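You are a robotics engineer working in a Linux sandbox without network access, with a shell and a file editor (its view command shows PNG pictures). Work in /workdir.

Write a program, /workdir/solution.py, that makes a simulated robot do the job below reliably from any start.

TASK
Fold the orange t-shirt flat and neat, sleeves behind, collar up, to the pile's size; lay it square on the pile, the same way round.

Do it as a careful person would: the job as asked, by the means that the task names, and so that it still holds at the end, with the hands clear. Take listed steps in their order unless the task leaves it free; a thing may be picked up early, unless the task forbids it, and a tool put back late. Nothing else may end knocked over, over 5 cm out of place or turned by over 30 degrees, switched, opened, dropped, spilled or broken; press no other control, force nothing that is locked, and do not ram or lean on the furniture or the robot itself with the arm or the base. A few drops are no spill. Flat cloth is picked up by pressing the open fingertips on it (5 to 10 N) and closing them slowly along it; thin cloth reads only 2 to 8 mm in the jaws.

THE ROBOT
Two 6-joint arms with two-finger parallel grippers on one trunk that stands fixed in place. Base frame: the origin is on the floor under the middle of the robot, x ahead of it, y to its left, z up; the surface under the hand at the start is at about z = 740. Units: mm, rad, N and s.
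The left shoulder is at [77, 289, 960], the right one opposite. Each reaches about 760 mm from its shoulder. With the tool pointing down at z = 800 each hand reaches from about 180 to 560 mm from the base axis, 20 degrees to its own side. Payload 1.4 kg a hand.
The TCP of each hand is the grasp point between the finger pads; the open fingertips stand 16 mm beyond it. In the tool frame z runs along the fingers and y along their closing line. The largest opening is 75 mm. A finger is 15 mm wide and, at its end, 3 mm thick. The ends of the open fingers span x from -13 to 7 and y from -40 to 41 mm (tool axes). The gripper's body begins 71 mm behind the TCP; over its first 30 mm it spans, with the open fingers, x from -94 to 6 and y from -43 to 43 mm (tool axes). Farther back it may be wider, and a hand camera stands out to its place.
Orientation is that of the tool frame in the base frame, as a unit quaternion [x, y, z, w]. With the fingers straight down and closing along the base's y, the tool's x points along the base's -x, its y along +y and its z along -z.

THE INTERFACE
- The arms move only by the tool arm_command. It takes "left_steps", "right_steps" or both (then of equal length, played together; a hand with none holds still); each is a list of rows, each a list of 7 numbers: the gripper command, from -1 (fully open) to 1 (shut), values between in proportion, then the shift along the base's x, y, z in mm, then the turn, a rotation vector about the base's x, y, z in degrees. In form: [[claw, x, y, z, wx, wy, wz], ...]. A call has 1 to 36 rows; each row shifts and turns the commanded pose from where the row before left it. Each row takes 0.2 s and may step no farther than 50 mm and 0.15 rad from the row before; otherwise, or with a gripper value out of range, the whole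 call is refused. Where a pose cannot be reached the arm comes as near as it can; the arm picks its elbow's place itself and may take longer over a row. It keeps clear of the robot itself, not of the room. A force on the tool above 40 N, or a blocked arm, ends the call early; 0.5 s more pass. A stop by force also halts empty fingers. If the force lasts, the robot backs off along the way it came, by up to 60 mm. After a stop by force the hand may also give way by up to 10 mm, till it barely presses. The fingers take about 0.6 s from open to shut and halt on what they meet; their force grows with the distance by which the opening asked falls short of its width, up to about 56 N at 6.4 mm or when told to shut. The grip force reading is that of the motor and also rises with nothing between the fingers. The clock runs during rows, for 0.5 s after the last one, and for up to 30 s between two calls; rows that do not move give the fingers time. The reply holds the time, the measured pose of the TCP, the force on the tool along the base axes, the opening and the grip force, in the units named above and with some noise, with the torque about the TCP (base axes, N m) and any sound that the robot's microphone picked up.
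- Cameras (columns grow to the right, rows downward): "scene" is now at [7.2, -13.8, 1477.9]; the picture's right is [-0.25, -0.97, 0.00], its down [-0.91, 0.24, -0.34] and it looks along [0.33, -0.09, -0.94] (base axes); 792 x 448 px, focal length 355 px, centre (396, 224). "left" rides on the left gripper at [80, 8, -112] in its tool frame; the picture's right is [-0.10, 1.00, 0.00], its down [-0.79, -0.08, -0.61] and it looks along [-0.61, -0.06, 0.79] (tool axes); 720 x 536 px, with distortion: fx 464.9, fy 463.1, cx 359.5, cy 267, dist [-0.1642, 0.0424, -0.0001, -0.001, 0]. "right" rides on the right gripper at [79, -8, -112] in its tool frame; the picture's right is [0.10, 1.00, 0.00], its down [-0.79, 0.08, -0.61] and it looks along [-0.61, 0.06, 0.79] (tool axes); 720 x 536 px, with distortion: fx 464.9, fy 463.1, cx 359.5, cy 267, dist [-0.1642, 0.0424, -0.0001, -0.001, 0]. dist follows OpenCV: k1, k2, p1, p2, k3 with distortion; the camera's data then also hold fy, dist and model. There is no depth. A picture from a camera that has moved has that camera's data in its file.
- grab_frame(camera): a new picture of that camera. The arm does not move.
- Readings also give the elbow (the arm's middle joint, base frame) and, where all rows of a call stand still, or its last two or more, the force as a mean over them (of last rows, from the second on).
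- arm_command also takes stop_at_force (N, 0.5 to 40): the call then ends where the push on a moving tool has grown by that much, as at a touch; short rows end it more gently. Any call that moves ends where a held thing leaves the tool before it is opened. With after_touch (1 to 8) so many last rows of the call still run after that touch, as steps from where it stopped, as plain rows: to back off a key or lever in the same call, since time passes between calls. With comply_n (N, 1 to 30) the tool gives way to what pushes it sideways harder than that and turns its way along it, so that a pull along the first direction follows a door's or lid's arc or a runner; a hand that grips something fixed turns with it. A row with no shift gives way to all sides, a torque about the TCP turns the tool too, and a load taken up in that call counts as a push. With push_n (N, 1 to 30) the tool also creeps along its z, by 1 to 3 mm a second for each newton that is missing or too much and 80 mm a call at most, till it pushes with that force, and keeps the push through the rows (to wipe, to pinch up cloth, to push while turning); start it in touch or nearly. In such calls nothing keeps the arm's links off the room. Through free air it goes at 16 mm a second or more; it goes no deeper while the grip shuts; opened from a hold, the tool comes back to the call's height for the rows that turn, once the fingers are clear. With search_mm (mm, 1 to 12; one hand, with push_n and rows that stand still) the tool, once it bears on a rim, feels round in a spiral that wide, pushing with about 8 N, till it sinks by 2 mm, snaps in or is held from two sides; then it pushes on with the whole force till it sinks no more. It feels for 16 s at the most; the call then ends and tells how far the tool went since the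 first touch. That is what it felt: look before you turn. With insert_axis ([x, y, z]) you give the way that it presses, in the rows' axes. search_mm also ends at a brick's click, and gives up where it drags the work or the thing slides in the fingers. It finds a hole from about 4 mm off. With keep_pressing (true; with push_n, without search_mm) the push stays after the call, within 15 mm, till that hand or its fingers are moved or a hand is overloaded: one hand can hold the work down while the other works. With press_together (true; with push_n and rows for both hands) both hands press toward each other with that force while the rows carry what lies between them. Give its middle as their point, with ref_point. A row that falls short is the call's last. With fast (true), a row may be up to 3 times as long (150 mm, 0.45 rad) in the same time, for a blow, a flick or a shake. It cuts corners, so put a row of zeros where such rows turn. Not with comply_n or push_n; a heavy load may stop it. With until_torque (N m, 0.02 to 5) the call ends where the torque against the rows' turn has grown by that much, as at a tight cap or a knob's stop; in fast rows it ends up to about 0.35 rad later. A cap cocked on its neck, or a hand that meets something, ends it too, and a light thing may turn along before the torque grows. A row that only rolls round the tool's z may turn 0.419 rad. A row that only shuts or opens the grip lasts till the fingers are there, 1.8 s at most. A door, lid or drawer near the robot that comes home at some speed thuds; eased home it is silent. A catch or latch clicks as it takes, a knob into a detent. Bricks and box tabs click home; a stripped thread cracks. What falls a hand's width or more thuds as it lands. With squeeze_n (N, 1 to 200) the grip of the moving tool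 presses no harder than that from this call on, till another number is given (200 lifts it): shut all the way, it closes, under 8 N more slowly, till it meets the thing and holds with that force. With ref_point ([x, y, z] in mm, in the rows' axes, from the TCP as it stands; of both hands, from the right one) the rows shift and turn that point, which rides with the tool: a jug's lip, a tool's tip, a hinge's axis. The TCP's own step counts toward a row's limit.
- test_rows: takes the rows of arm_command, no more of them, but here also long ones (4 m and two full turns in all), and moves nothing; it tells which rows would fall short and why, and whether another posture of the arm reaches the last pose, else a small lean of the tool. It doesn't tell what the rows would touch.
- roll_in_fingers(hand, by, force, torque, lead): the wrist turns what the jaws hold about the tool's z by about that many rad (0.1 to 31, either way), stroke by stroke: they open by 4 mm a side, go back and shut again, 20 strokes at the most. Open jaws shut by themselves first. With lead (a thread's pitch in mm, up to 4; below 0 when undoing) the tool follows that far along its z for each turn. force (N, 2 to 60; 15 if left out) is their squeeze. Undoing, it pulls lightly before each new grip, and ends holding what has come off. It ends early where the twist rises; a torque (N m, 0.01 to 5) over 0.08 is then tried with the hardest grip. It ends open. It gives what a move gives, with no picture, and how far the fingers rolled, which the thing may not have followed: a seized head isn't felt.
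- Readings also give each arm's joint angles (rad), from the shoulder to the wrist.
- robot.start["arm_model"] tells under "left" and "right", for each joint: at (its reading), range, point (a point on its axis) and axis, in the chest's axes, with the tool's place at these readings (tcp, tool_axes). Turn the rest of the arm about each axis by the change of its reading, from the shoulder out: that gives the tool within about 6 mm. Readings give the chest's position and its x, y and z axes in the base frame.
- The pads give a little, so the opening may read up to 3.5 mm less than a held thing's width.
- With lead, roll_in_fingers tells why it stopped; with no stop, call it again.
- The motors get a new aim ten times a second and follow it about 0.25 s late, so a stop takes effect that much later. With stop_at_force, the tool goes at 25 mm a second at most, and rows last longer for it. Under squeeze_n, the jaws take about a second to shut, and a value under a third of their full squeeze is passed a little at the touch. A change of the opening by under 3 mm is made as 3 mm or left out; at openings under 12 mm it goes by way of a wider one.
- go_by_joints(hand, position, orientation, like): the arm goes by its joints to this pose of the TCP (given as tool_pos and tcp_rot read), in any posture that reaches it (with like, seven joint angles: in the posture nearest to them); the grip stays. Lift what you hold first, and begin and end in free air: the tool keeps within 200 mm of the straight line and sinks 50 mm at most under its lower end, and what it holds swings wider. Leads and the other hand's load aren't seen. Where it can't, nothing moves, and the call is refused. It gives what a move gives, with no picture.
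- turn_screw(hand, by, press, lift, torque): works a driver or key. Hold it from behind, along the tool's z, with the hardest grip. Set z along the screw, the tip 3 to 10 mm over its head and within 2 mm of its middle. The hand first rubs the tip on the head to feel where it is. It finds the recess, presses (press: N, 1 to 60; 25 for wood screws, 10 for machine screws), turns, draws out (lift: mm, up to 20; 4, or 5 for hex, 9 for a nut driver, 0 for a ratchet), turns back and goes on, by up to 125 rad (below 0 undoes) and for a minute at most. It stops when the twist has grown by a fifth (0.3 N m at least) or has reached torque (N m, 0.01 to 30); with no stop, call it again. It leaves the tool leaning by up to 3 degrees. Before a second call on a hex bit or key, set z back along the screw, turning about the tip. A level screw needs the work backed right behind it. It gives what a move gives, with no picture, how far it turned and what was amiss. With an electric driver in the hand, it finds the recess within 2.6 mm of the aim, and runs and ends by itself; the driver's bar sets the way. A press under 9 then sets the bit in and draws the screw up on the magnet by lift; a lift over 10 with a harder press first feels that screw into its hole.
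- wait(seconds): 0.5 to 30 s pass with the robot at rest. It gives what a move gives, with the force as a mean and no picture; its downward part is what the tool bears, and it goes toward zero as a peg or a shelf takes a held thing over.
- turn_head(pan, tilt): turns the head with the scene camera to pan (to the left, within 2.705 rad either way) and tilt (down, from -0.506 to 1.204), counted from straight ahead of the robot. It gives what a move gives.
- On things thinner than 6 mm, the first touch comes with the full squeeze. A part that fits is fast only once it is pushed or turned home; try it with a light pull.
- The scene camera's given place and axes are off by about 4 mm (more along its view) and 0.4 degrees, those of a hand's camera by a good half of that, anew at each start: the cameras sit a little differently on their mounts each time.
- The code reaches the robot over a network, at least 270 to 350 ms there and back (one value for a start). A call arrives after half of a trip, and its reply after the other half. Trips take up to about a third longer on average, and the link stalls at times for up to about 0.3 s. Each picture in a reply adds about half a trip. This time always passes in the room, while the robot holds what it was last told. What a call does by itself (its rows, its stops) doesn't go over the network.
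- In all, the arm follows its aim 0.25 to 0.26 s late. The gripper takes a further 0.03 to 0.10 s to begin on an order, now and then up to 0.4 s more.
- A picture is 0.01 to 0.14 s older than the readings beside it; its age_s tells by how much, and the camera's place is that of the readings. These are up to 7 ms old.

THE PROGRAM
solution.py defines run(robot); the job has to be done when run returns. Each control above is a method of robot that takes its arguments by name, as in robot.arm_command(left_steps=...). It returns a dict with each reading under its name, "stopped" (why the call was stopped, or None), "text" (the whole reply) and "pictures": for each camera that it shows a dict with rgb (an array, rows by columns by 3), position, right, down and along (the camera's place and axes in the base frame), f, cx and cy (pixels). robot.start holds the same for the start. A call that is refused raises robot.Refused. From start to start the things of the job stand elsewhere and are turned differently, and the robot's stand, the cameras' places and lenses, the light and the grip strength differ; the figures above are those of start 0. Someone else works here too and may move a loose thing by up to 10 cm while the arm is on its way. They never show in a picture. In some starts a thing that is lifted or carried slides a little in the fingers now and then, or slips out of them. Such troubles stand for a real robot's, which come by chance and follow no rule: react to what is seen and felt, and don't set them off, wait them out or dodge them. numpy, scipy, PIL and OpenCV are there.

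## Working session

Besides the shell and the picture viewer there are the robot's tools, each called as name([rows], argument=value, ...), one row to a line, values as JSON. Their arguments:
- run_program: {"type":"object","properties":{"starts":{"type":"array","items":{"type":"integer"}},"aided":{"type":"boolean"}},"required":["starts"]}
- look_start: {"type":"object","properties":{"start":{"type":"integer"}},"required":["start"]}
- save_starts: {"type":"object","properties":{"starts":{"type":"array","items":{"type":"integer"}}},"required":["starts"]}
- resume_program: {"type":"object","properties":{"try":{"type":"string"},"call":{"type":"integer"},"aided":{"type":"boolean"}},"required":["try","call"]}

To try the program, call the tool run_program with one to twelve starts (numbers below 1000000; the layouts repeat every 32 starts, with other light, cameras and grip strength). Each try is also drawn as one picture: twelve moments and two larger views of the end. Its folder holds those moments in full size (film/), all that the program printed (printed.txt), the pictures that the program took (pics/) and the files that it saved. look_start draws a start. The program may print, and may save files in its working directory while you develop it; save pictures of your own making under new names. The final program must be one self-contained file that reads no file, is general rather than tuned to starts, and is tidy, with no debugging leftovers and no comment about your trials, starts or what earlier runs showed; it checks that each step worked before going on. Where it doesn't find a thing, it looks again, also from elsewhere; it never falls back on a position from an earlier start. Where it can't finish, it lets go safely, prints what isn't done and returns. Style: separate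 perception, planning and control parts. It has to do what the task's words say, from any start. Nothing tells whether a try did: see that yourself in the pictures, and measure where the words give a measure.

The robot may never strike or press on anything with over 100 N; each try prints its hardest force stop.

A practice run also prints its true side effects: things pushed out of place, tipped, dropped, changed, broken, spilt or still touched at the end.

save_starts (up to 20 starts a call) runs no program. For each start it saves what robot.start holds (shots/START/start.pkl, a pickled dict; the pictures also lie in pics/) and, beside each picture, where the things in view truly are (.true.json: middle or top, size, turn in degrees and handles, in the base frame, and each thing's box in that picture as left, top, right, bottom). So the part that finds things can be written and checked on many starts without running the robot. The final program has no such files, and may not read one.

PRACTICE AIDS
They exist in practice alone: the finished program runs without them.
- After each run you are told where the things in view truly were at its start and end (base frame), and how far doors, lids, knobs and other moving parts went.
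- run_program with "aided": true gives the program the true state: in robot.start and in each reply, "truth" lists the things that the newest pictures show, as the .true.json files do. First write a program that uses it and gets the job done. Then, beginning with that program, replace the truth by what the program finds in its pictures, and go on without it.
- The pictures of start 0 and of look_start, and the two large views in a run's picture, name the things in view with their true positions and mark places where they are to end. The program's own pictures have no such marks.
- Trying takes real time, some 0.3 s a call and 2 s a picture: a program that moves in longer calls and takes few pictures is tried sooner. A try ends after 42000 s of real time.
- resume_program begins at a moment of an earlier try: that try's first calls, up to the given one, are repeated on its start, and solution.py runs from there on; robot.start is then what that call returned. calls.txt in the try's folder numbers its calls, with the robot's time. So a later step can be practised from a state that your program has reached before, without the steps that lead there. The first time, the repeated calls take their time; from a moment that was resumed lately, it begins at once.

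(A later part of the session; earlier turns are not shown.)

```bash
cd /workdir/fin; cat e_job.py; cat build.sh; cat xdev2.py
```

```text
# ---------------------------------------------------------------- the job

TRIES = 3
TOLERANCE = 25.0        # of the folded shirt's size and edges


class Job:
    """The steps of the job. Each begins with a look and ends with one that checks it."""

    def __init__(self, robot):
        self.eyes = Eyes(robot)
        self.hands = Hands(robot)
        self.arms = self.hands.arms
        self.bias = {hand: np.zeros(2) for hand in HANDS}
        self.shirt = self.pile = self.pile_view = None

    def do(self):
        """Folds the shirt and lays it on the pile; returns what is measured of it there."""
        self.hands.park()
        self.persist(self.fold_first_side, "the shirt is not folded")
        self.persist(self.fold_second_side, "only one side of the shirt is folded")
        self.persist(self.lay_on_pile, "the shirt is not folded in half and laid on the pile")
        self.persist(self.smooth, "the shirt on the pile is not stroked smooth")
        return self.persist(self.measure, "the shirt is not known to lie neatly on the pile")

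    def persist(self, step, undone):
        setbacks = []
        for _ in range(TRIES):
            try:
                return step()
            except Setback as setback:
                setbacks.append(str(setback))
                self.hands.withdraw()
        raise Unfinished(f"{undone} ({'; '.join(dict.fromkeys(setbacks))})")

    def see_pile(self):
        self.pile, self.pile_view = self.eyes.find("the pile", find_pile, PILE_HEIGHT - 8)
        if abs(self.pile.frame.angle) > 70:
            raise Setback("the pile is turned too far for the hand to lay the shirt the same way round")

    def see_shirt(self):
        self.shirt, view = self.eyes.find("the spread-out shirt", lambda view: find_shirt(view, self.shirt), 2)
        return view

    def see_half_folded(self):
        return self.eyes.find("the shirt with one side folded", lambda view: find_half_folded(view, self.shirt), 4)

    def see_strip(self):
        return self.eyes.find("the shirt with both sides folded", lambda view: find_strip(view, self.shirt), 8)

    def see_package(self):
        return self.eyes.find("the folded shirt", lambda view: find_oblong(view.outline(view.orange),
                                                                           self.pile.frame.angle), PILE_HEIGHT + 14)

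    def expect_still(self, view):
        if self.eyes.has_moved(view, "orange"):
            raise Setback("the shirt was moved")

    def for_hand(self, hand, frame):
        """A frame from the scene view, where this hand finds it."""
        return Frame(frame.origin[:2] + self.bias[hand], frame.angle)

    def sight(self, spots, view, outline, across=None):
        """Hovers over the spots and renews the hands' biases from the cloth's edge (a straight one: across it)."""
        self.hands.hover(spots, height=25.0)
        self.expect_still(view)
        for hand, spot in spots.items():
            for again in (False, True):
                if again:
                    self.hands.hover({hand: spot}, way=45.0, height=45.0)
                bias = hand_bias(self.eyes.picture(hand), max(view.height, 3), self.hands.pose(hand)[0], outline,
                                 self.bias[hand])
                if bias is not None:
                    change = bias - self.bias[hand]
                    self.bias[hand] += change if across is None else across * (change @ across)
                    break

    def place_shirt(self):
        """Slides the shirt to where both hands reach its sides and draws it smooth; returns the view of it there."""
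        view = self.see_shirt()
        goal = work_place(view.near_edge(), self.pile)
        for _ in range(TRIES + 1):
            if not lies_at(self.shirt, goal):
                keys = plan_turn(self.arms, self.shirt, goal)
            elif side := find_wrinkle(view, self.shirt):
                keys = plan_stretch(self.arms, self.shirt, side)
            else:
                return view
            if self.hands.hover({hand: own[0]._replace(tip=at_height(own[0].tip, 0)) for hand, own in keys.items()}):
                self.expect_still(view)
                self.hands.go(keys)
            self.hands.rise(HANDS, (2, 20, 95))
            self.hands.park()
            view = self.see_shirt()
        if not lies_at(self.shirt, goal):
            raise Setback("the shirt could not be slid round")
        return view

    def fold_side(self, view, frame, outline, side, lines, ways):
        """Folds the side at +v (side 1) or at -v (side -1) under."""
        def spots(points):
            return {hand: side_spot(self.arms[hand], hand, self.for_hand(hand, frame), u, side * v)
                    for hand, (u, v) in points.items()}

        length, inward = self.shirt.length, -side * frame.v
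        self.sight(spots({"left": (length - 35, 72), "right": (32, self.shirt.width / 2 - 25)}), view, outline)
        grips = spots({hand: (SIDE_GRIPS[hand] * length, lines[hand]) for hand in HANDS})
        self.hands.pinch(grips, 20 * inward, force=9.0, wanted=2.45, least=2.45)
        keys = plan_side_fold({hand: self.hands.pose(hand)[0] for hand in HANDS},
                              {hand: grips[hand].tool for hand in HANDS}, inward, ways)
        if not self.hands.go(keys, holding=True):
            self.hands.go({hand: own[-1:] for hand, own in keys.items()})
        self.hands.release(HANDS, -18 * inward)
        self.hands.park()

    def fold_first_side(self):
        self.see_pile()
        view, shirt = self.place_shirt(), self.shirt
        self.fold_side(view, shirt.frame, shirt.frame.placed(shirt.outline), 1, *plan_first_side(shirt, self.pile))
        self.see_half_folded()

    def fold_second_side(self):
        half, view = self.see_half_folded()
        self.fold_side(view, half.frame, half.outline, -1, *plan_second_side(self.shirt, self.pile, half.fold))
        self.see_strip()

    def pick_up(self, strip, view):
        """Lifts the strip by its middle, so that it hangs doubled; returns the tool's axes and the hanging length."""
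        u, v = half_line(strip)
        frame = self.for_hand("right", strip.frame)
        tool = self.arms["right"].level_tool(frame(u, 0, 2), frame.angle - 90)
        self.sight({"right": Key(frame(u, strip.width / 2 - 35, 8), tool, HALF_OPENING)}, view, strip.outline,
                   across=frame.v[:2])
        spot = Key(self.for_hand("right", strip.frame)(u, v, 2), tool, HALF_OPENING)
        self.hands.pinch({"right": spot}, np.zeros(3), force=10.0, wanted=7.1, least=5.6)
        grip, hanging = self.hands.pose("right")[0], strip.length - u - 33
        self.hands.carry("right", [Key(at_height(grip, 40), tool, None, 25.0),
                                   Key(at_height(grip, hanging + 95) + 15 * frame.u, tool, None, 35.0)])
        return tool, hanging

    def bring_over_pile(self, tool, hanging):
        """Carries the hanging shirt over the pile's far end; returns the frame in the pile's middle and the plan."""
        for _ in range(TRIES):
            centre = self.pile.frame.moved(self.pile.length / 2, 0)
            laying = Laying(self.arms["right"], self.for_hand("right", centre), tool, hanging)
            self.hands.carry("right", [laying.above(FIRST_DRAW[0])])
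            if not self.eyes.has_moved(self.pile_view, "blue"):
                return centre, laying
            self.hands.carry("right", [laying.aside()])
            self.see_pile()
        raise Setback("the pile does not stay in its place")

    def lay_on_pile(self):
        """Draws the shirt over the pile, and anew with a correction while it is seen to lie askew."""
        self.see_pile()
        strip, view = self.see_strip()
        centre, laying = self.bring_over_pile(*self.pick_up(strip, view))
        far, near = FIRST_DRAW
        for attempt in range(TRIES):
            if attempt:
                self.hands.carry("right", laying.lift(near) + [laying.above(far)])
            self.hands.carry("right", laying.draw(far, near))
            draped, _ = self.eyes.search(lambda seen: find_draped(seen, centre, laying.grip, strip), PILE_HEIGHT + 14)
            reach, collar, fold = draped or Draped(self.pile.length / 2 + 20, 0.0, 0.0)
            near -= float(np.clip(fold, -20, 20))
            if abs(collar) < 13 and abs(fold) < 15:
                break
            far -= float(np.clip(1.4 * collar - 0.4 * fold, -35, 35))
        self.hands.go({"right": [laying.set_down(reach - self.pile.length / 2 - 4, near)]})
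        self.hands.release(["right"], -30 * centre.u, opening=36.0)
        self.hands.park(["right"])

    def smooth(self):
        """Strokes the folded shirt flat along its middle, and then wherever a pleat is still seen."""
        for attempt in range(TRIES):
            package, view = self.see_package()
            pleat = find_pleat(view, package) if attempt else None
            if attempt and pleat is None:
                return
            frame = self.for_hand("right", package.frame)
            for spot in plan_smoothing(self.arms["right"], frame, package.length, pleat):
                self.hands.spread("right", spot, force=6.0)
            self.hands.park(["right"])

    def measure(self):
        pile, (package, view) = self.pile, self.see_package()
        misses = edge_misses(package, pile)
        longer, wider = misses[:2] + misses[2:]
        found = (f"against the pile its length differs by {longer:.0f} mm, its width by {wider:.0f} mm, its edges by "
                 f"up to {np.abs(misses).max():.0f} mm and its direction by "
                 f"{wrapped(package.frame.angle - pile.frame.angle):.0f} degrees")
        if max(abs(longer), abs(wider), *np.abs(misses)) > TOLERANCE:
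            raise Unfinished("the shirt does not lie neatly on the pile: " + found)
        if find_pleat(view, package) is not None:
            raise Unfinished("the shirt lies on the pile, but a pleat is left in it: " + found)
        return found


def run(robot):
    job = Job(robot)
    try:
        print("The shirt is folded and lies on the pile:", job.do())
    except Unfinished as unfinished:
        print("Not done:", unfinished)
    except robot.Refused as refusal:
        print("Not done: the folding was broken off, as the robot refused a call:", refusal)
        with contextlib.suppress(robot.Refused):
            job.hands.withdraw()
cd /workdir/fin; cat a_head.py b_see.py c_plan.py d_ctl.py e_job.py > /workdir/solution.py; awk 'length>120{print FILENAME": "FNR" too long"}' /workdir/solution.py; python -m pyflakes /workdir/solution.py 2>/dev/null; wc -l /workdir/solution.py


import sys
np.set_printoptions(precision=0, suppress=True, linewidth=200)
LOG=open('log.txt','w')
def log(*a): print(*a,file=LOG,flush=True)
def stack():
    f=sys._getframe(2); names=[]
    while f: names.append(f.f_code.co_name); f=f.f_back
    return [n for n in names if n not in('go','move','carry','picture','search','find','persist')]
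class Spy:
    def __init__(s,r): s.r=r; s.n=0; s.h=0
    def __getattr__(s,k): return getattr(s.r,k)
    def arm_command(s,**k):
        L=s.r.arm_command(**k); w=stack(); o=f"t={L['time']:.1f} {'<'.join(w[:2])}({len(next(iter(k.values())))}) {L['stopped'] or ''}"
        for h in HANDS:
            if h+'_steps' in k:
                R=Rotation.from_quat(L[h+'_tcp_rot']).as_matrix(); o+=f" | {h[0]} {np.array(L[h+'_tool_pos'])+R@TIP} F{np.array(L[h+'_ft_force'])} w{L[h+'_width']}"
        log(o,*[l for l in L['text'].split('\n') if 'reach' in l])
        return L
    def grab_frame(s,camera):
        o=s.r.grab_frame(camera=camera); w='<'.join(stack()[:3])
        if camera=='scene':
            s.n+=1; log('snap',s.n,w,[{k:t[k] for k in t if k in('corners','own_corners','neck','top_z','centre','lies_open')} for t in o.get('truth') or [] if 'orange' in t['name']])
        elif camera=='right': s.h+=1; log('hand',s.h,w)
        return o
_run=run
def run(robot): _run(Spy(robot))
```

```bash
cd /workdir/fin; cat xg.py; cat ed.py; cat sumr.sh; cat fill2.py; cat tab.py; cat fake3.py
```

```text
PILES={0:(303,-463),1:(368,-380),2:(395,-276),3:(407,-243),4:(435,-399),5:(482,-393),6:(299,-353),7:(515,-362),8:(443,-500),9:(343,-400),10:(342,-426),11:(503,-341),12:(363,-308),13:(293,-383),14:(390,-400),15:(437,-388),16:(321,-301),17:(331,-351),18:(405,-476),19:(302,-484),20:(411,-372),21:(414,-378),22:(321,-323),23:(519,-370),24:(413,-346),25:(324,-404),26:(390,-316),27:(394,-336),28:(447,-328),29:(373,-344),30:(341,-361),31:(403,-401)}
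D0=dict(W=182,to=40,at=(0,),flop=0,direct=0,open=72.0)
VAR={1:dict(),4:dict(to=28),5:dict(at=(-36,36),to=42),7:dict(to=30,flop=25),10:dict(W=172,to=48),12:dict(W=172,to=38),
     15:dict(W=172,at=(-36,36),to=50),21:dict(W=180,direct=62),24:dict(open=55.0),27:dict(W=165,to=55),28:dict(at=(-36,36),to=32),29:dict(W=176,to=36,flop=18)}
P=dict(D0)
def strip_widths(shirt, pile):
    chest, middle = np.ptp(pile.frame.local(pile.outline)[:, 1]) - 1, P['W']-4
    slope = (chest - middle) / (0.85 - 0.48)
    return {hand: middle + slope * (SIDE_GRIPS[hand] - 0.48) for hand in HANDS}
def find_strip(view, shirt):
    oblong = find_oblong(view.outline(view.orange), shirt.frame.angle)
    if oblong is None or abs(oblong.length / shirt.length - 1) > 0.12 or oblong.width > 0.68 * shirt.width:
        return None
    middle, chest = sides_at(oblong, 0.48), sides_at(oblong, 0.84)
    return None if middle is None or chest is None else Strip(*oblong, middle, chest, print_middle(view, oblong))
def gather(self, hand, spot, to, flop, side):
    self.hover({hand: spot}, way=55.0)
    low = self.stroke(hand, spot, np.zeros(3), 9.0, 0.0)[0]
    self.move({hand:[low]})
    openings=[*np.arange(spot.opening-7,to+2,-7),to,to,to]
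    self.move({hand:[Key(low.tip-1.2*(-1)**i*UP,None,o) for i,o in enumerate(openings)]})
    tip=self.aim[hand].tip
    self.go({hand:[Key(at_height(tip,12),step=12.0),Key(at_height(tip+flop*side,14),step=12.0),Key(at_height(tip+flop*side,60))]})
Hands.gather=gather
def pick_up(self, strip, view):
    u, v = strip.length / 2 - 11, strip.middle.mean()
    arm=self.arms['right']
    log('strip',strip.middle,strip.chest,strip.centre,P)
    frame = self.for_hand("right", strip.frame)
    if not P['direct']:
        for du in P['at']:
            self.hands.gather('right',side_spot(arm,'right',frame,u+du,v)._replace(opening=72.0),P['to'],P['flop'],frame.v)
        self.hands.park(['right']); self.eyes.picture('scene')
    tool = arm.level_tool(frame(u, 0, 2), frame.angle - 90)
    self.sight({"right": Key(frame(u, strip.width / 2 - 35, 8), tool, HALF_OPENING)}, View(self.eyes.picture('scene'),8) if 0 else view, self.fresh(strip), across=frame.v[:2])
    frame = self.for_hand("right", strip.frame)
    if P['direct']:
        spot=side_spot(arm,'right',frame,u,v)._replace(opening=float(P['direct']))
        self.hands.pinch({"right": spot}, np.zeros(3), force=10.0, wanted=4, least=4)
        grip, hanging = self.hands.pose("right")[0], strip.length - u - 10
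        self.hands.carry("right", [Key(at_height(grip, 40), spot.tool, None, 25.0), Key(at_height(grip, hanging + 95) + 15 * frame.u, spot.tool, None, 35.0)])
        self.eyes.picture('scene')
        self.turn_extra=90
        return turn(UP,-90)@spot.tool, hanging
    spot = Key(frame(u, v, 2), tool, P['open'])
    self.hands.hover({'right':spot},way=45.0); self.eyes.picture('right')
    self.hands.pinch({"right": spot}, np.zeros(3), force=10.0, wanted=5.6, least=4.0)
    self.eyes.picture('right')
    grip, hanging = self.hands.pose("right")[0], strip.length - u - P['open']/2+3
    self.hands.carry("right", [Key(at_height(grip, 40), tool, None, 25.0),
                               Key(at_height(grip, hanging + 95) + 15 * frame.u, tool, None, 35.0)])
    return tool, hanging
def fresh(self,strip):
    if P['direct']: return strip.outline
    v=View(self.eyes.last,8); return v.outline(v.orange)
_pic=Eyes.picture
def picture(self,camera):
    p=_pic(self,camera)
    if camera=='scene': self.last=p
    return p
Eyes.picture=picture
Job.pick_up=pick_up; Job.fresh=fresh
_still=Job.expect_still
Job.expect_still=lambda self,view: None if view.height==8 else _still(self,view)
_lay=Laying.__init__
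def lay_init(self,arm,centre,tool,hanging):
    _lay(self,arm,centre,tool,hanging)
    if P['direct']: self.tool=turn(UP,90)@self.tool
Laying.__init__=lay_init
def smooth(self):
    arm=self.arms['right']
    for parts,opening in (((0.15,),36.0),((0.42,0.7),40.0),((0.15,),42.0)):
        package, view = self.see_package()
        frame = self.for_hand("right", package.frame)
        for part in parts:
            tip=frame(part*package.length,0,PILE_HEIGHT+16)
            self.hands.spread("right", Key(tip,arm.level_tool(tip,frame.angle),opening), force=6.0)
        self.hands.park(["right"])
Job.smooth=smooth
_run2=run
def run(robot):
    global TRIES
    c=[t for t in robot.start['truth'] if 'blue' in t['name']][0]['centre'][:2]
    k=min(PILES,key=lambda k:math.dist(PILES[k],c)); P.update(VAR.get(k,{})); log('layout',k,P); print(k,P)
    _run2(robot)
def sub(f,a,b):
    t=open(f).read(); assert t.count(a)==1,(f,a,t.count(a)); open(f,'w').write(t.replace(a,b))
r=$1; for d in ../runs/${r}_start*; do k=${d##*start}; echo $k slides $(grep -c "see_shirt<place" $d/log.txt) side $(grep -c "pinch<fold_side(9)" $d/log.txt) half $(grep "^t=.* pinch<pick_up" $d/log.txt | grep -o "w[0-9]\.[0-9]*$" | tr '\n' ' ') hang $(grep "^t=[0-9.]* \(pick_up\|bring_over_pile\|lay_on_pile\)<" $d/log.txt | grep -o " w[0-9.]*" | tr -d '\n') draws $(grep -c "^snap [0-9]* lay_on_pile<do" $d/log.txt); done
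from t_all import *
for r in sys.argv[1:]:
  for d in sorted(glob.glob(f'/workdir/runs/{r}_start*')):
    P=sorted(glob.glob(d+'/pics/*_scene.png')); pile=find_pile(View(load(P[1]),34)); v=View(load(P[-1]),56); ob=find_oblong(v.outline(v.orange),pile.frame.angle)
    own=ob.frame.local(ob.outline).astype('f4'); A=cv2.contourArea(own); pw=pile.frame.local(ob.outline)
    print(d[14:],'fill %.2f  in pile axes %.2f'%(A/np.prod(np.ptp(own,axis=0)),A/np.prod(np.ptp(pw,axis=0))),'angle %.0f'%wrapped(ob.frame.angle-pile.frame.angle),np.round(edge_misses(ob,pile)),find_pleat(v,ob))
from st2 import *
for d in sorted(sum((glob.glob(f'/workdir/runs/{r}_start*') for r in sys.argv[1:]),[])):
    run,k=d[14:17],d.split('start')[1]; o=stages(run,k); st=o['S']; s=o['shirt']; h=o['H']; L=s.length
    w=[float(x) for x in re.findall(r"pinch<pick_up.* w(\d\.\d)\b",o['t'])]
    own=h.frame.local(h.outline); free=-np.median(own[(abs(own[:,0]-.42*L)<25)&(own[:,1]<-100),1]); A=np.polyval(h.fold,.48*L); W=np.ptp(st.middle); u,v=half_line(st)
    ea=(A+free)-s.width   # first flap's length is width-(A+free)
    fa=s.width-(A+free); fb=A+free-W
    print(run,k,'W %.0f'%W,'flapA %.0f flapB %.0f'%(fa,fb),'A edge %.0f B edge %.0f'%(W/2-fa,fb-W/2),'print %.0f'%(st.middle.mean()-st.centre),'pinch %.0f'%(v-st.middle.mean()),w)
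# replays an earlier run's pictures by step against the kinematic stand-in
import sys,glob,inspect
sys.path[:0]=['/workdir','/workdir/dev']
from fake import *
import solution as S
from sh3 import marks
class F3(Fake):
    def __init__(s,run,k):
        Fake.__init__(s,k%32); s.d=f'/workdir/runs/{run}_start{k}/'; s.M=marks(open(s.d+'log.txt').read()); s.P=sorted(glob.glob(s.d+'pics/*_scene.png')); s.phase=None; s.calls=0
    def arm_command(s,**k):
        names=[f.function for f in inspect.stack()]; s.calls+=1
        if 'place_shirt' in names and 'park' in names: s.phase='rotated'
        if 'release' in names: s.phase={'rotated':'foldA','foldA':'strip'}.get(s.phase,'end')
        if 'bring_over_pile' in names: s.phase='over'
        if 'lay_on_pile' in names and 'carry' in names and s.phase=='over' and 'bring_over_pile' not in names: s.phase='lay'
        o=Fake.arm_command(s,**k); o['text']=''; return o
    def grab_frame(s,camera):
        s.pic=(s.P[s.M[s.phase][-1] if s.phase else 1] if camera=='scene' else sorted(glob.glob(s.d+'pics/*_right.png'))[1])[:-4]
        return Fake.grab_frame(s,camera)
for a in sys.argv[2:]:
    f=F3(sys.argv[1],int(a)); S.run(f); print(a,'time',round(f.st['time']),'calls',f.calls)
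```

```bash
cd /workdir; ls; ls runs 2>/dev/null | tail -30; cat dev/sh4.py; cat fin/g1.py; cat fin/st2.py
```

```text
__pycache__
dev
fin
fin_v1
fin_v2
fin_v3
fin_v4
pics
runs
shots
solution.py
solution_025.py
solution_onehand.py
start0
026_start94
026_start98
026_start99
027_start100
027_start101
027_start102
027_start103
027_start104
027_start105
027_start106
027_start107
027_start108
027_start109
027_start110
027_start131
028_start1
028_start10
028_start12
028_start15
028_start21
028_start24
028_start27
028_start28
028_start29
028_start4
028_start5
028_start7
029_start15
030_start15
031_start15
# end views in the pile's true frame, with the pile's true rectangle
import sys,glob,re,json,math,numpy as np,cv2
from sh3 import marks
def pile_truth(k):
    T=json.load(open(glob.glob(f'/workdir/shots/{k%32}/pics/*scene*.true.json')[0]))['things']; b=[t for t in T if 'blue' in t['name']][0]
    return np.array(b['centre'][:2]),b['yaw']+90
def prect(png,c,ang,z,s=1.,r=150):
    C=json.load(open(png[:-4]+'.json')); im=cv2.imread(png); a=math.radians(ang)
    U,V=np.meshgrid(np.arange(r,-r,-1/s),np.arange(r-20,-r+20,-1/s),indexing='ij')
    X=c[0]+U*math.cos(a)-V*math.sin(a); Y=c[1]+U*math.sin(a)+V*math.cos(a)
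    d=np.stack([X,Y,np.full_like(X,z)],-1)-C['position']; w=d@np.array(C['along'])
    o=cv2.remap(im,(C['cx']+C['f']*(d@np.array(C['right']))/w).astype('f4'),(C['cy']+C['f']*(d@np.array(C['down']))/w).astype('f4'),cv2.INTER_CUBIC)
    cv2.rectangle(o,(int((r-20-94.5)*s),int((r-114.5)*s)),(int((r-20+94.5)*s),int((r+114.5)*s)),(255,255,0),1)
    return o
if __name__=='__main__':
    ims=[]
    for run,k,i,z in eval(sys.argv[1]):
        P=sorted(glob.glob(f'/workdir/runs/{run}_start{k}/pics/*_scene.png')); c,a=pile_truth(k)
        o=prect(P[i],c,a,z,1.2); cv2.putText(o,f'{run}:{k}',(4,16),0,.6,(0,0,0),2); ims.append(o)
    while len(ims)%4: ims.append(ims[0]*0)
    cv2.imwrite(sys.argv[2],np.vstack([np.hstack(ims[i:i+4]) for i in range(0,len(ims),4)]))
from t_all import *
import re
from sh4 import pile_truth,prect
run=sys.argv[1]; rows=[]; H=200
for k in sys.argv[2:]:
    d=f'/workdir/runs/{run}_start{k}'; P=sorted(glob.glob(d+'/pics/*_scene.png')); R=sorted(glob.glob(d+'/pics/*_right.png')); t=open(d+'/log.txt').read()
    N=lambda pat:[int(n) for n in re.findall(r'snap (\d+) '+pat,t)]
    c,a=pile_truth(int(k)); s=N('see_strip')[-1]
    v=View(load(P[s]),8); ob=find_oblong(v.outline(v.orange),94)
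    ims=[View(load(P[n]),8).patch(ob.frame,np.linspace(470,-20,H),np.linspace(125,-125,102)).astype('u1')[...,::-1] for n in [s]+(N('pick_up')or[s])[:1]]
    hs=[int(n) for n in re.findall(r'hand (\d+) pick_up',t)][-2:] or [len(R)-1]*2
    for n in hs: ims.append(cv2.resize(cv2.imread(R[n])[100:470,130:600],(254,H),interpolation=cv2.INTER_AREA))
    n=N('has_moved<bring')[0]; im=cv2.imread(P[n]); ims.append(cv2.resize(im[0:260,400:640],(185,H)))
    pk=N('see_package')
    for i in [N('lay_on_pile')[0],pk[0],pk[-1]]:
        im=prect(P[i],c,a,795,H/300,150); cv2.putText(im,f'{k}:{i}',(12,12),0,.45,(0,0,0),1); ims.append(im[:H])
    rows.append(np.hstack(ims))
cv2.imwrite('/tmp/a.png',np.vstack(rows))
# stage finder from the log
from t_all import *
import re,ast
from sh4 import pile_truth,prect
def stages(run,k):
    d=f'/workdir/runs/{run}_start{k}'; P=sorted(glob.glob(d+'/pics/*_scene.png')); t=open(d+'/log.txt').read()
    N=lambda pat:[int(n) for n in re.findall(r'snap (\d+) '+pat,t)]
    o={'P':P,'t':t,'turned':N('see_shirt')[-1],'half':N('see_half_folded')[-1],'strip':N('see_strip')[-1],'draws':N('lay_on_pile'),'over':N('has_moved<bring'),'pk':N('see_package')}
    L=lambda n:load(P[n]); o['pile']=find_pile(View(L(1),34)); o['shirt']=s=find_shirt(View(L(o['turned']),2),None)
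    o['H']=find_half_folded(View(L(o['half']),4),s); o['S']=find_strip(View(L(o['strip']),8),s)
    o['true']=lambda n:ast.literal_eval(re.search(r"snap %d \S+ (.*)"%n,t).group(1))
    o['R']=sorted(glob.glob(d+'/pics/*_right.png')); o['hp']=[int(n) for n in re.findall(r'hand (\d+) arm_command',t)]; o['hs']=[int(n) for n in re.findall(r'hand (\d+) sight<pick',t)][-1]
    return o
if __name__=='__main__':
    run=sys.argv[1]; rows=[]
    for k in sys.argv[2:]:
        o=stages(run,k); P=o['P']; c,a=pile_truth(int(k)); st=o['S']; H=230
        ims=[View(load(P[o['half']]),4).patch(o['H'].frame,np.linspace(470,-20,H),np.linspace(125,-125,117)).astype('u1')[...,::-1],
             View(load(P[o['strip']]),8).patch(st.frame,np.linspace(470,-20,H),np.linspace(115,-115,108)).astype('u1')[...,::-1]]
        for n in [o['hs']]: ims.append(cv2.resize(cv2.imread(o['R'][n])[:470,110:640],(259,H),interpolation=cv2.INTER_AREA))
        for i in o['draws'][:3]+[o['pk'][0],o['pk'][-1]]:
            im=prect(P[i],c,a,795,.77,150); cv2.putText(im,f'{k}:{i}',(12,12),0,.45,(0,0,0),1); ims.append(im[:H,15:215][:, :190] if im.shape[0]>=H else np.pad(im,((0,H-im.shape[0]),(0,0),(0,0)))[:,15:205])
        rows.append(np.hstack(ims)); print(k,'A',np.polyval(o['H'].fold,[400,26]),'mid',st.middle,'chest',st.chest,'print %.0f'%st.centre,'half_line',np.round(half_line(st)))
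    W=max(r.shape[1] for r in rows)
    cv2.imwrite('/tmp/a.png',np.vstack([np.pad(r,((0,0),(0,W-r.shape[1]),(0,0))) for r in rows]))
```

```bash
cd /workdir; ls dev | tr '\n' ' '; echo; ls runs | sed 's/_start/ /' | awk '{a[$1]=a[$1]" "$2} END{for(k in a) print k, a[k]}' | sort; cat fin/mkres.py fin/xr.py fin/xl.py fin/rv.py
```

```text
an1.py an2.py an3.py an4.py an5.py an6.py an7.py an8.py core.py devhead.py devlib.py devlib2.py dry.py e1.py e10.py e11.py e12.py e13.py e14.py e15.py e16.py e2.py e3.py e4.py e5.py e6.py e7.py e8.py e9.py fake.py fake2.py kin.py lib0.py lib1.py log.txt p0_head.py p1_see.py p1_see_e13.py p2_arm.py p2_arm_e12.py p2_arm_e13.py p2_arm_e15.py p3_job.py p3_job_e12.py p3_job_e13.py p3_job_e15.py rep.sh sh2.py sh3.py sh4.py sh5.py sh6.py sheet.py sol_e7.py t_held.py t_pile.py t_see.py t_wr.py tail.py tilt.py vis.py 
002  1
004  0
005  13 20 25 29
006  11 13 20 22 24 25 26 29 4 6
007  13
008  11 13 20 22 24 25 26 29 3 4 6 8
009  1 11 13 19 22 24 25 29 3 4 6 8
010  1 11 13 19 22 24 25 29 3 4 6 8
011  13
012  6
013  1 11 13 19 22 24 25 29 3 4 6 8
014  1 11 13 19 22 24 25 29 3 4 6 8
015  1 11 13 19 22 24 25 29 3 4 6 8
016  1 11 13 19 22 24 25 29 3 4 6 8
017  1 11 13 19 22 24 25 29 3 4 6 8
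018  22 25 32 34 37 39 41 42 44 46 48 49
019  15 18 20 21 23 26 27 28 30 31 41 46
020  13 18 21 23 26 28 30 31 32 37 41 48
021  18 21 23 27 28 30 31 32 37 41 46 48
022  64 65 66 67 68 69 70 71 72 73 74 75
023  28 30 41 64 65 66 67 68 70 71 74 75
024  76 77 78 79 80 81 82 83 84 85 86 87
025  88 89 90 91 92 93 94 95 96 97 98 99
026  67 72 77 78 81 82 86 87 89 94 98 99
027  100 101 102 103 104 105 106 107 108 109 110 131
028  1 10 12 15 21 24 27 28 29 4 5 7
029  15
030  15
031  15
# builds a resume experiment: python mkres.py START file.py "PARAMS"
import sys,pickle,subprocess,json,numpy as np
k=int(sys.argv[1]); s=pickle.load(open(f'/workdir/shots/{k%32}/start.pkl','rb'))
subprocess.run(['bash','build.sh'])
m=repr(json.loads(json.dumps(s['arm_model'],default=lambda o:np.asarray(o).tolist())))
open('/workdir/solution.py','a').write(open('xdev2.py').read()+f'\nMODEL={m}\nP=dict({sys.argv[3]})\n'+open('xr.py').read()+open(sys.argv[2]).read())
def find_strip(view, shirt):
    oblong = find_oblong(view.outline(view.orange), shirt.frame.angle)
    middle, chest = sides_at(oblong, 0.48), sides_at(oblong, 0.84)
    return Strip(*oblong, middle, chest, print_middle(view, oblong))
def resumed(robot):
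    r=Spy(robot); s=dict(robot.wait(seconds=0.5)); s['arm_model']=MODEL; s.setdefault('chest position',[0,0,960]); r.start=s
    job=Job(r); h=job.hands
    h.aim={'left':h.reachable('left',Key(at_height((280,490),160),pointing_down(-45),h.aim['left'].opening)),'right':h.reachable('right',Key(at_height((215,-490),210),pointing_down(20),h.aim['right'].opening))}
    job.shirt=Shirt(Frame((400,-185),94),450,331,None); return job
def pick_up(self, strip, view):
    u, v = strip.length / 2 - 11, strip.middle.mean()+P.get('m',0)
    arm=self.arms['right']; H=self.hands
    frame = self.for_hand("right", strip.frame)
    upright=arm.level_tool(frame(u, 0, 2), frame.angle - 90)
    self.sight({"right": Key(frame(u, strip.width / 2 - 35, 8), upright, HALF_OPENING)}, view, strip.outline, across=frame.v[:2])
    frame = self.for_hand("right", strip.frame)
    tool = turn(frame.u,-P['lean'])@pointing_down(frame.angle-90)
    log('strip',strip.middle,'bias',self.bias,'tool z',tool[:,2]*100,'v',frame.v*100)
    for dv,to in P.get('pre',()):
        spot=Key(frame(u,v+dv,2),upright,HALF_OPENING); H.hover({'right':spot},way=45.0)
        low=H.stroke('right',spot,np.zeros(3),9.0,0.0)[0]; H.move({'right':[low]})
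        H.move({'right':[Key(low.tip-1.2*(-1)**i*UP,None,o) for i,o in enumerate([*np.arange(65,to+2,-7),to,to,to])]})
        self.eyes.picture('right'); H.rise(['right'],(15,45))
    spot = Key(frame(u, v+P['dv'], 2+7.5*math.sin(math.radians(P['lean']))), tool, P.get('open',HALF_OPENING))
    H.pinch({"right": spot}, np.zeros(3), force=10.0, wanted=2.5, least=2.5)
    self.eyes.picture('right'); self.eyes.picture('scene')
    grip, hanging = H.pose("right")[0], strip.length - u - 33
    H.carry("right", [Key(at_height(grip, 40), tool, None, 25.0), Key(at_height(grip, hanging + 95) + 15 * frame.u, tool, None, 35.0)])
    self.eyes.picture('right')
    return tool, hanging
Job.pick_up=pick_up
def run(robot):
    global TRIES
    job=resumed(robot); TRIES=1
    job.lay_on_pile(); job.eyes.picture('scene')
import sys,glob,cv2,numpy as np
rows=[]
for d in sys.argv[1:]:
    ims=[]
    for p in sorted(glob.glob(f'/workdir/runs/{d}/pics/*.png')):
        im=cv2.imread(p)
        if 'scene' in p: im=im[0:330,250:650]
        im=cv2.resize(im,(int(im.shape[1]*230/im.shape[0]),230),interpolation=cv2.INTER_AREA); cv2.putText(im,p.split('/')[-1][:-4],(4,14),0,.5,(0,0,255),1); ims.append(im)
    ims=ims[-8:] if len(sys.argv)==2 else ims[-6:]
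    rows+= [np.hstack(ims[:4]),np.hstack(ims[4:])] if len(sys.argv)==2 else [np.hstack(ims)]
W=max(r.shape[1] for r in rows); cv2.imwrite('/tmp/a.png',np.vstack([np.pad(r,((0,0),(0,W-r.shape[1]),(0,0))) for r in rows]))
```

```bash
cd /workdir; grep -n "^def \|^class \|^    def " solution_onehand.py | head -80; head -12 solution_onehand.py; ls -la --time-style=full-iso solution*.py
```

```text
27:class Setback(Exception):
31:class Unfinished(Exception):
37:def turn(axis, degrees):
42:def rotvec(matrix):
46:def pointing_down(yaw):
51:def yaw_of(tool):
55:def wrapped(degrees):
59:def at_height(point, height):
63:class Frame:
66:    def __init__(self, origin, angle):
71:    def __call__(self, u, v, height=0.0):
74:    def moved(self, u, v, angle=0.0):
77:    def local(self, points):
80:    def placed(self, points):
83:    def toward(self, other, part, pivot):
101:def square(size):
105:def opened(mask, size):
109:def colours(image):
117:def contour(mask, least_pixels):
126:class View:
129:    def __init__(self, picture, height):
147:    def points(pixels):
150:    def outline(self, mask):
154:    def free_outline(self):
163:    def patch(self, frame, u, v):
169:    def near_edge(self):
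175:    def pure(self, mask):
184:    def shift_since(self, earlier, colour):
191:def fit_line(points):
201:def mirror_axes(outline):
205:    def frame_at(axis):
208:    def asymmetry(axis, cap=40):
222:def through_collar(frame, outline, width, sides):
237:def find_shirt(view, known):
260:def follow(shape, frame, outline):
276:def find_half_folded(view, shirt):
294:def find_oblong(outline, angle):
316:def collar_contrast(view, oblong):
323:def find_pile(view):
331:def sides_at(oblong, part):
340:def print_middle(view, oblong):
348:def find_strip(view, shirt):
357:def last_edge(cloth, clear):
364:def find_draped(view, centre, grip, strip):
377:    def middle(start, end, width):
389:def find_pleat(view, package):
401:def edge_misses(package, pile):
407:def close_outline(picture, height):
426:def hand_bias(picture, height, tip, outline, expected):
435:    def misses(guess):
438:    def cost(guess, cap):
465:class Arm:
468:    def __init__(self, model, chest):
483:    def heading(self, point):
486:    def reaches(self, tip, tool):
500:    def leaned(self, tip, tool, axis=None):
507:    def level_tool(self, tip, yaw):
515:    def sink(self, tip, force):
521:def work_place(table_edge, pile):
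527:def lies_at(shirt, goal):
531:def plan_turn(arms, shirt, goal):
550:def strip_widths(shirt, pile):
560:def plan_first_side(shirt, pile):
569:def plan_second_side(shirt, pile, first_fold):
581:def side_spot(arm, hand, frame, u, v):
588:def plan_side_fold(grips, tools, inward, ways):
606:def half_line(strip):
612:class Laying:
618:    def __init__(self, arm, centre, tool, hanging):
624:    def key(self, u, v, height, step):
629:    def above(self, far):
632:    def aside(self):
636:    def draw(self, far, near):
641:    def lift(self, near):
645:    def set_down(self, overhang, near):
650:def plan_smoothing(arm, frame, length, pleat=None):
667:class Eyes:
670:    def __init__(self, robot):
675:    def face(self, pose):
680:    def picture(self, camera):
"""Fold a T-shirt, sides and sleeves behind and then in half, and lay it on the pile.

The shirt is slid round till its collar points to the left. Each side is pinched along its fold line, lifted till
it hangs, and laid back on itself, so that it ends underneath. The strip that this leaves is pinched at its middle,
hangs doubled from the hand, is drawn over the pile with the collar on top, and is stroked smooth there.

Units are mm, N and degrees. A Frame on a garment has u from its lower edge toward the collar, v to the left of that.
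"""
import contextlib
import math
from collections import namedtuple

-rw-r--r-- 1 agent agent 54869 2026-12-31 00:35:36.292250950 +0000 solution.py
-rw-r--r-- 1 agent agent 52529 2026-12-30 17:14:56.747430902 +0000 solution_025.py
-rw-r--r-- 1 agent agent 52322 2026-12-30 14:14:09.088982073 +0000 solution_onehand.py
```

```bash
cd /workdir/dev; for f in e*.py; do echo "== $f $(wc -l <$f)"; grep -n -i "half" $f | head -6; done; cd ../fin; for f in r*.py x1.py; do echo "== $f $(wc -l <$f)"; head -3 $f | cut -c1-160; done
```

```text
== e1.py 20
== e10.py 53
12:    L=side_lines(strip.frame,j.outline,up-50,up+50); mid=np.polyval((L[0]+L[1])/2,up); log('half line W %.0f mid %.0f'%(np.polyval(L[0]-L[1],up),mid))
== e11.py 56
12:    L=side_lines(strip.frame,j.outline,up-50,up+50); mid=np.polyval((L[0]+L[1])/2,up); log('half line W %.0f mid %.0f'%(np.polyval(L[0]-L[1],up),mid))
== e12.py 71
19:    log('half line W %.0f mid %.0f print %.0f'%(W,mid,pc))
== e13.py 16
== e14.py 6
== e15.py 4
== e16.py 3
== e2.py 26
== e3.py 25
== e4.py 21
== e5.py 18
== e6.py 28
== e7.py 124
36:def half(j,strip):
39:        if P['half']=='G1':
44:            R=pointing_down(F.angle+(-160 if h=='left' and P['phi'] is not None and P['half']=='G2t' else -180 if h=='left' else 0)) if F.angle>60 else pointing_down(F.angle)
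51:    if not j.grip(spots,shifts): raise Unfinished('half grip')
53:    if P['half']=='G2':
61:        if P['half']=='G2t' and end: R=leaning(pointing_down(fr.angle+(-140 if h=='left' else 0)),-sg[h]*fr.v,15)
== e8.py 104
14:    if not j.grip(spots,dict.fromkeys(HANDS,np.zeros(3)),P['fh']): raise Unfinished('half grip')
18:def half(j,strip):
100:    pk=half(j,strip); (carry_side if m=='side' else carry_mid)(j,pk,j.pile)
== e9.py 44
== r1.py 22
from t_all import *
import pickle
s=pickle.load(open('/workdir/shots/0/start.pkl','rb')); ch=np.array(s['chest position']); A={h:Arm(s['arm_model'][h],ch) for h in HANDS}
== r2.py 28
from r1 import *
from stages import stages
R=A['right']
== r3.py 18
from r1 import *
from stages import stages
import solution as S
== r4.py 13
from t_all import *
from sh4 import pile_truth,prect
ims=[]
== r5.py 12
from ends import *
from stages import stages
import ast
== r6.py 13
from r1 import *
from stages import stages
ims=[]
== r7.py 35
from r1 import *
from stages import stages
import pickle
== rv.py 11
import sys,glob,cv2,numpy as np
rows=[]
for d in sys.argv[1:]:
== x1.py 27
def spread(j,frame,u,v,opening,force,shift=0.):
    H=j.hands; arm=j.arms['right']; tip=frame(u,v,PILE_HEIGHT+16); spot=Key(tip,arm.level_tool(tip,frame.angle),opening)
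    H.hover({'right':spot},way=55.,height=32.)
```

```bash
cd /workdir/dev; python sh4.py "[('027',k,-1,795) for k in list(range(100,111))+[131]]" /tmp/s2.png; cd ../fin; python fill2.py 027
```

```text
027_start100 fill 0.80  in pile axes 0.80 angle -0 [1. 6. 7. 7.] None
027_start101 fill 0.81  in pile axes 0.80 angle -2 [12. -8. -3. 10.] None
027_start102 fill 0.70  in pile axes 0.70 angle -3 [ 2. 10. 14. 39.] (np.float64(112.63796586108916), np.float64(-34.0))
027_start103 fill 0.87  in pile axes 0.86 angle 3 [ -2. -17.   3.  11.] None
027_start104 fill 0.85  in pile axes 0.84 angle -1 [ -8.   8.  10. -10.] None
027_start105 fill 0.81  in pile axes 0.80 angle -4 [ 8. 15.  3. -8.] None
027_start106 fill 0.81  in pile axes 0.79 angle -5 [4. 6. 6. 8.] None
027_start107 fill 0.84  in pile axes 0.84 angle -0 [ -8.  10.   7. -17.] None
027_start108 fill 0.81  in pile axes 0.80 angle -3 [13.  4. -7.  9.] None
027_start109 fill 0.79  in pile axes 0.80 angle 2 [ 6.  8. -1.  2.] None
027_start110 fill 0.67  in pile axes 0.65 angle -22 [23. -5.  4. 32.] None
027_start131 fill 0.82  in pile axes 0.82 angle 1 [-19.  -6.   9.   2.] None
```

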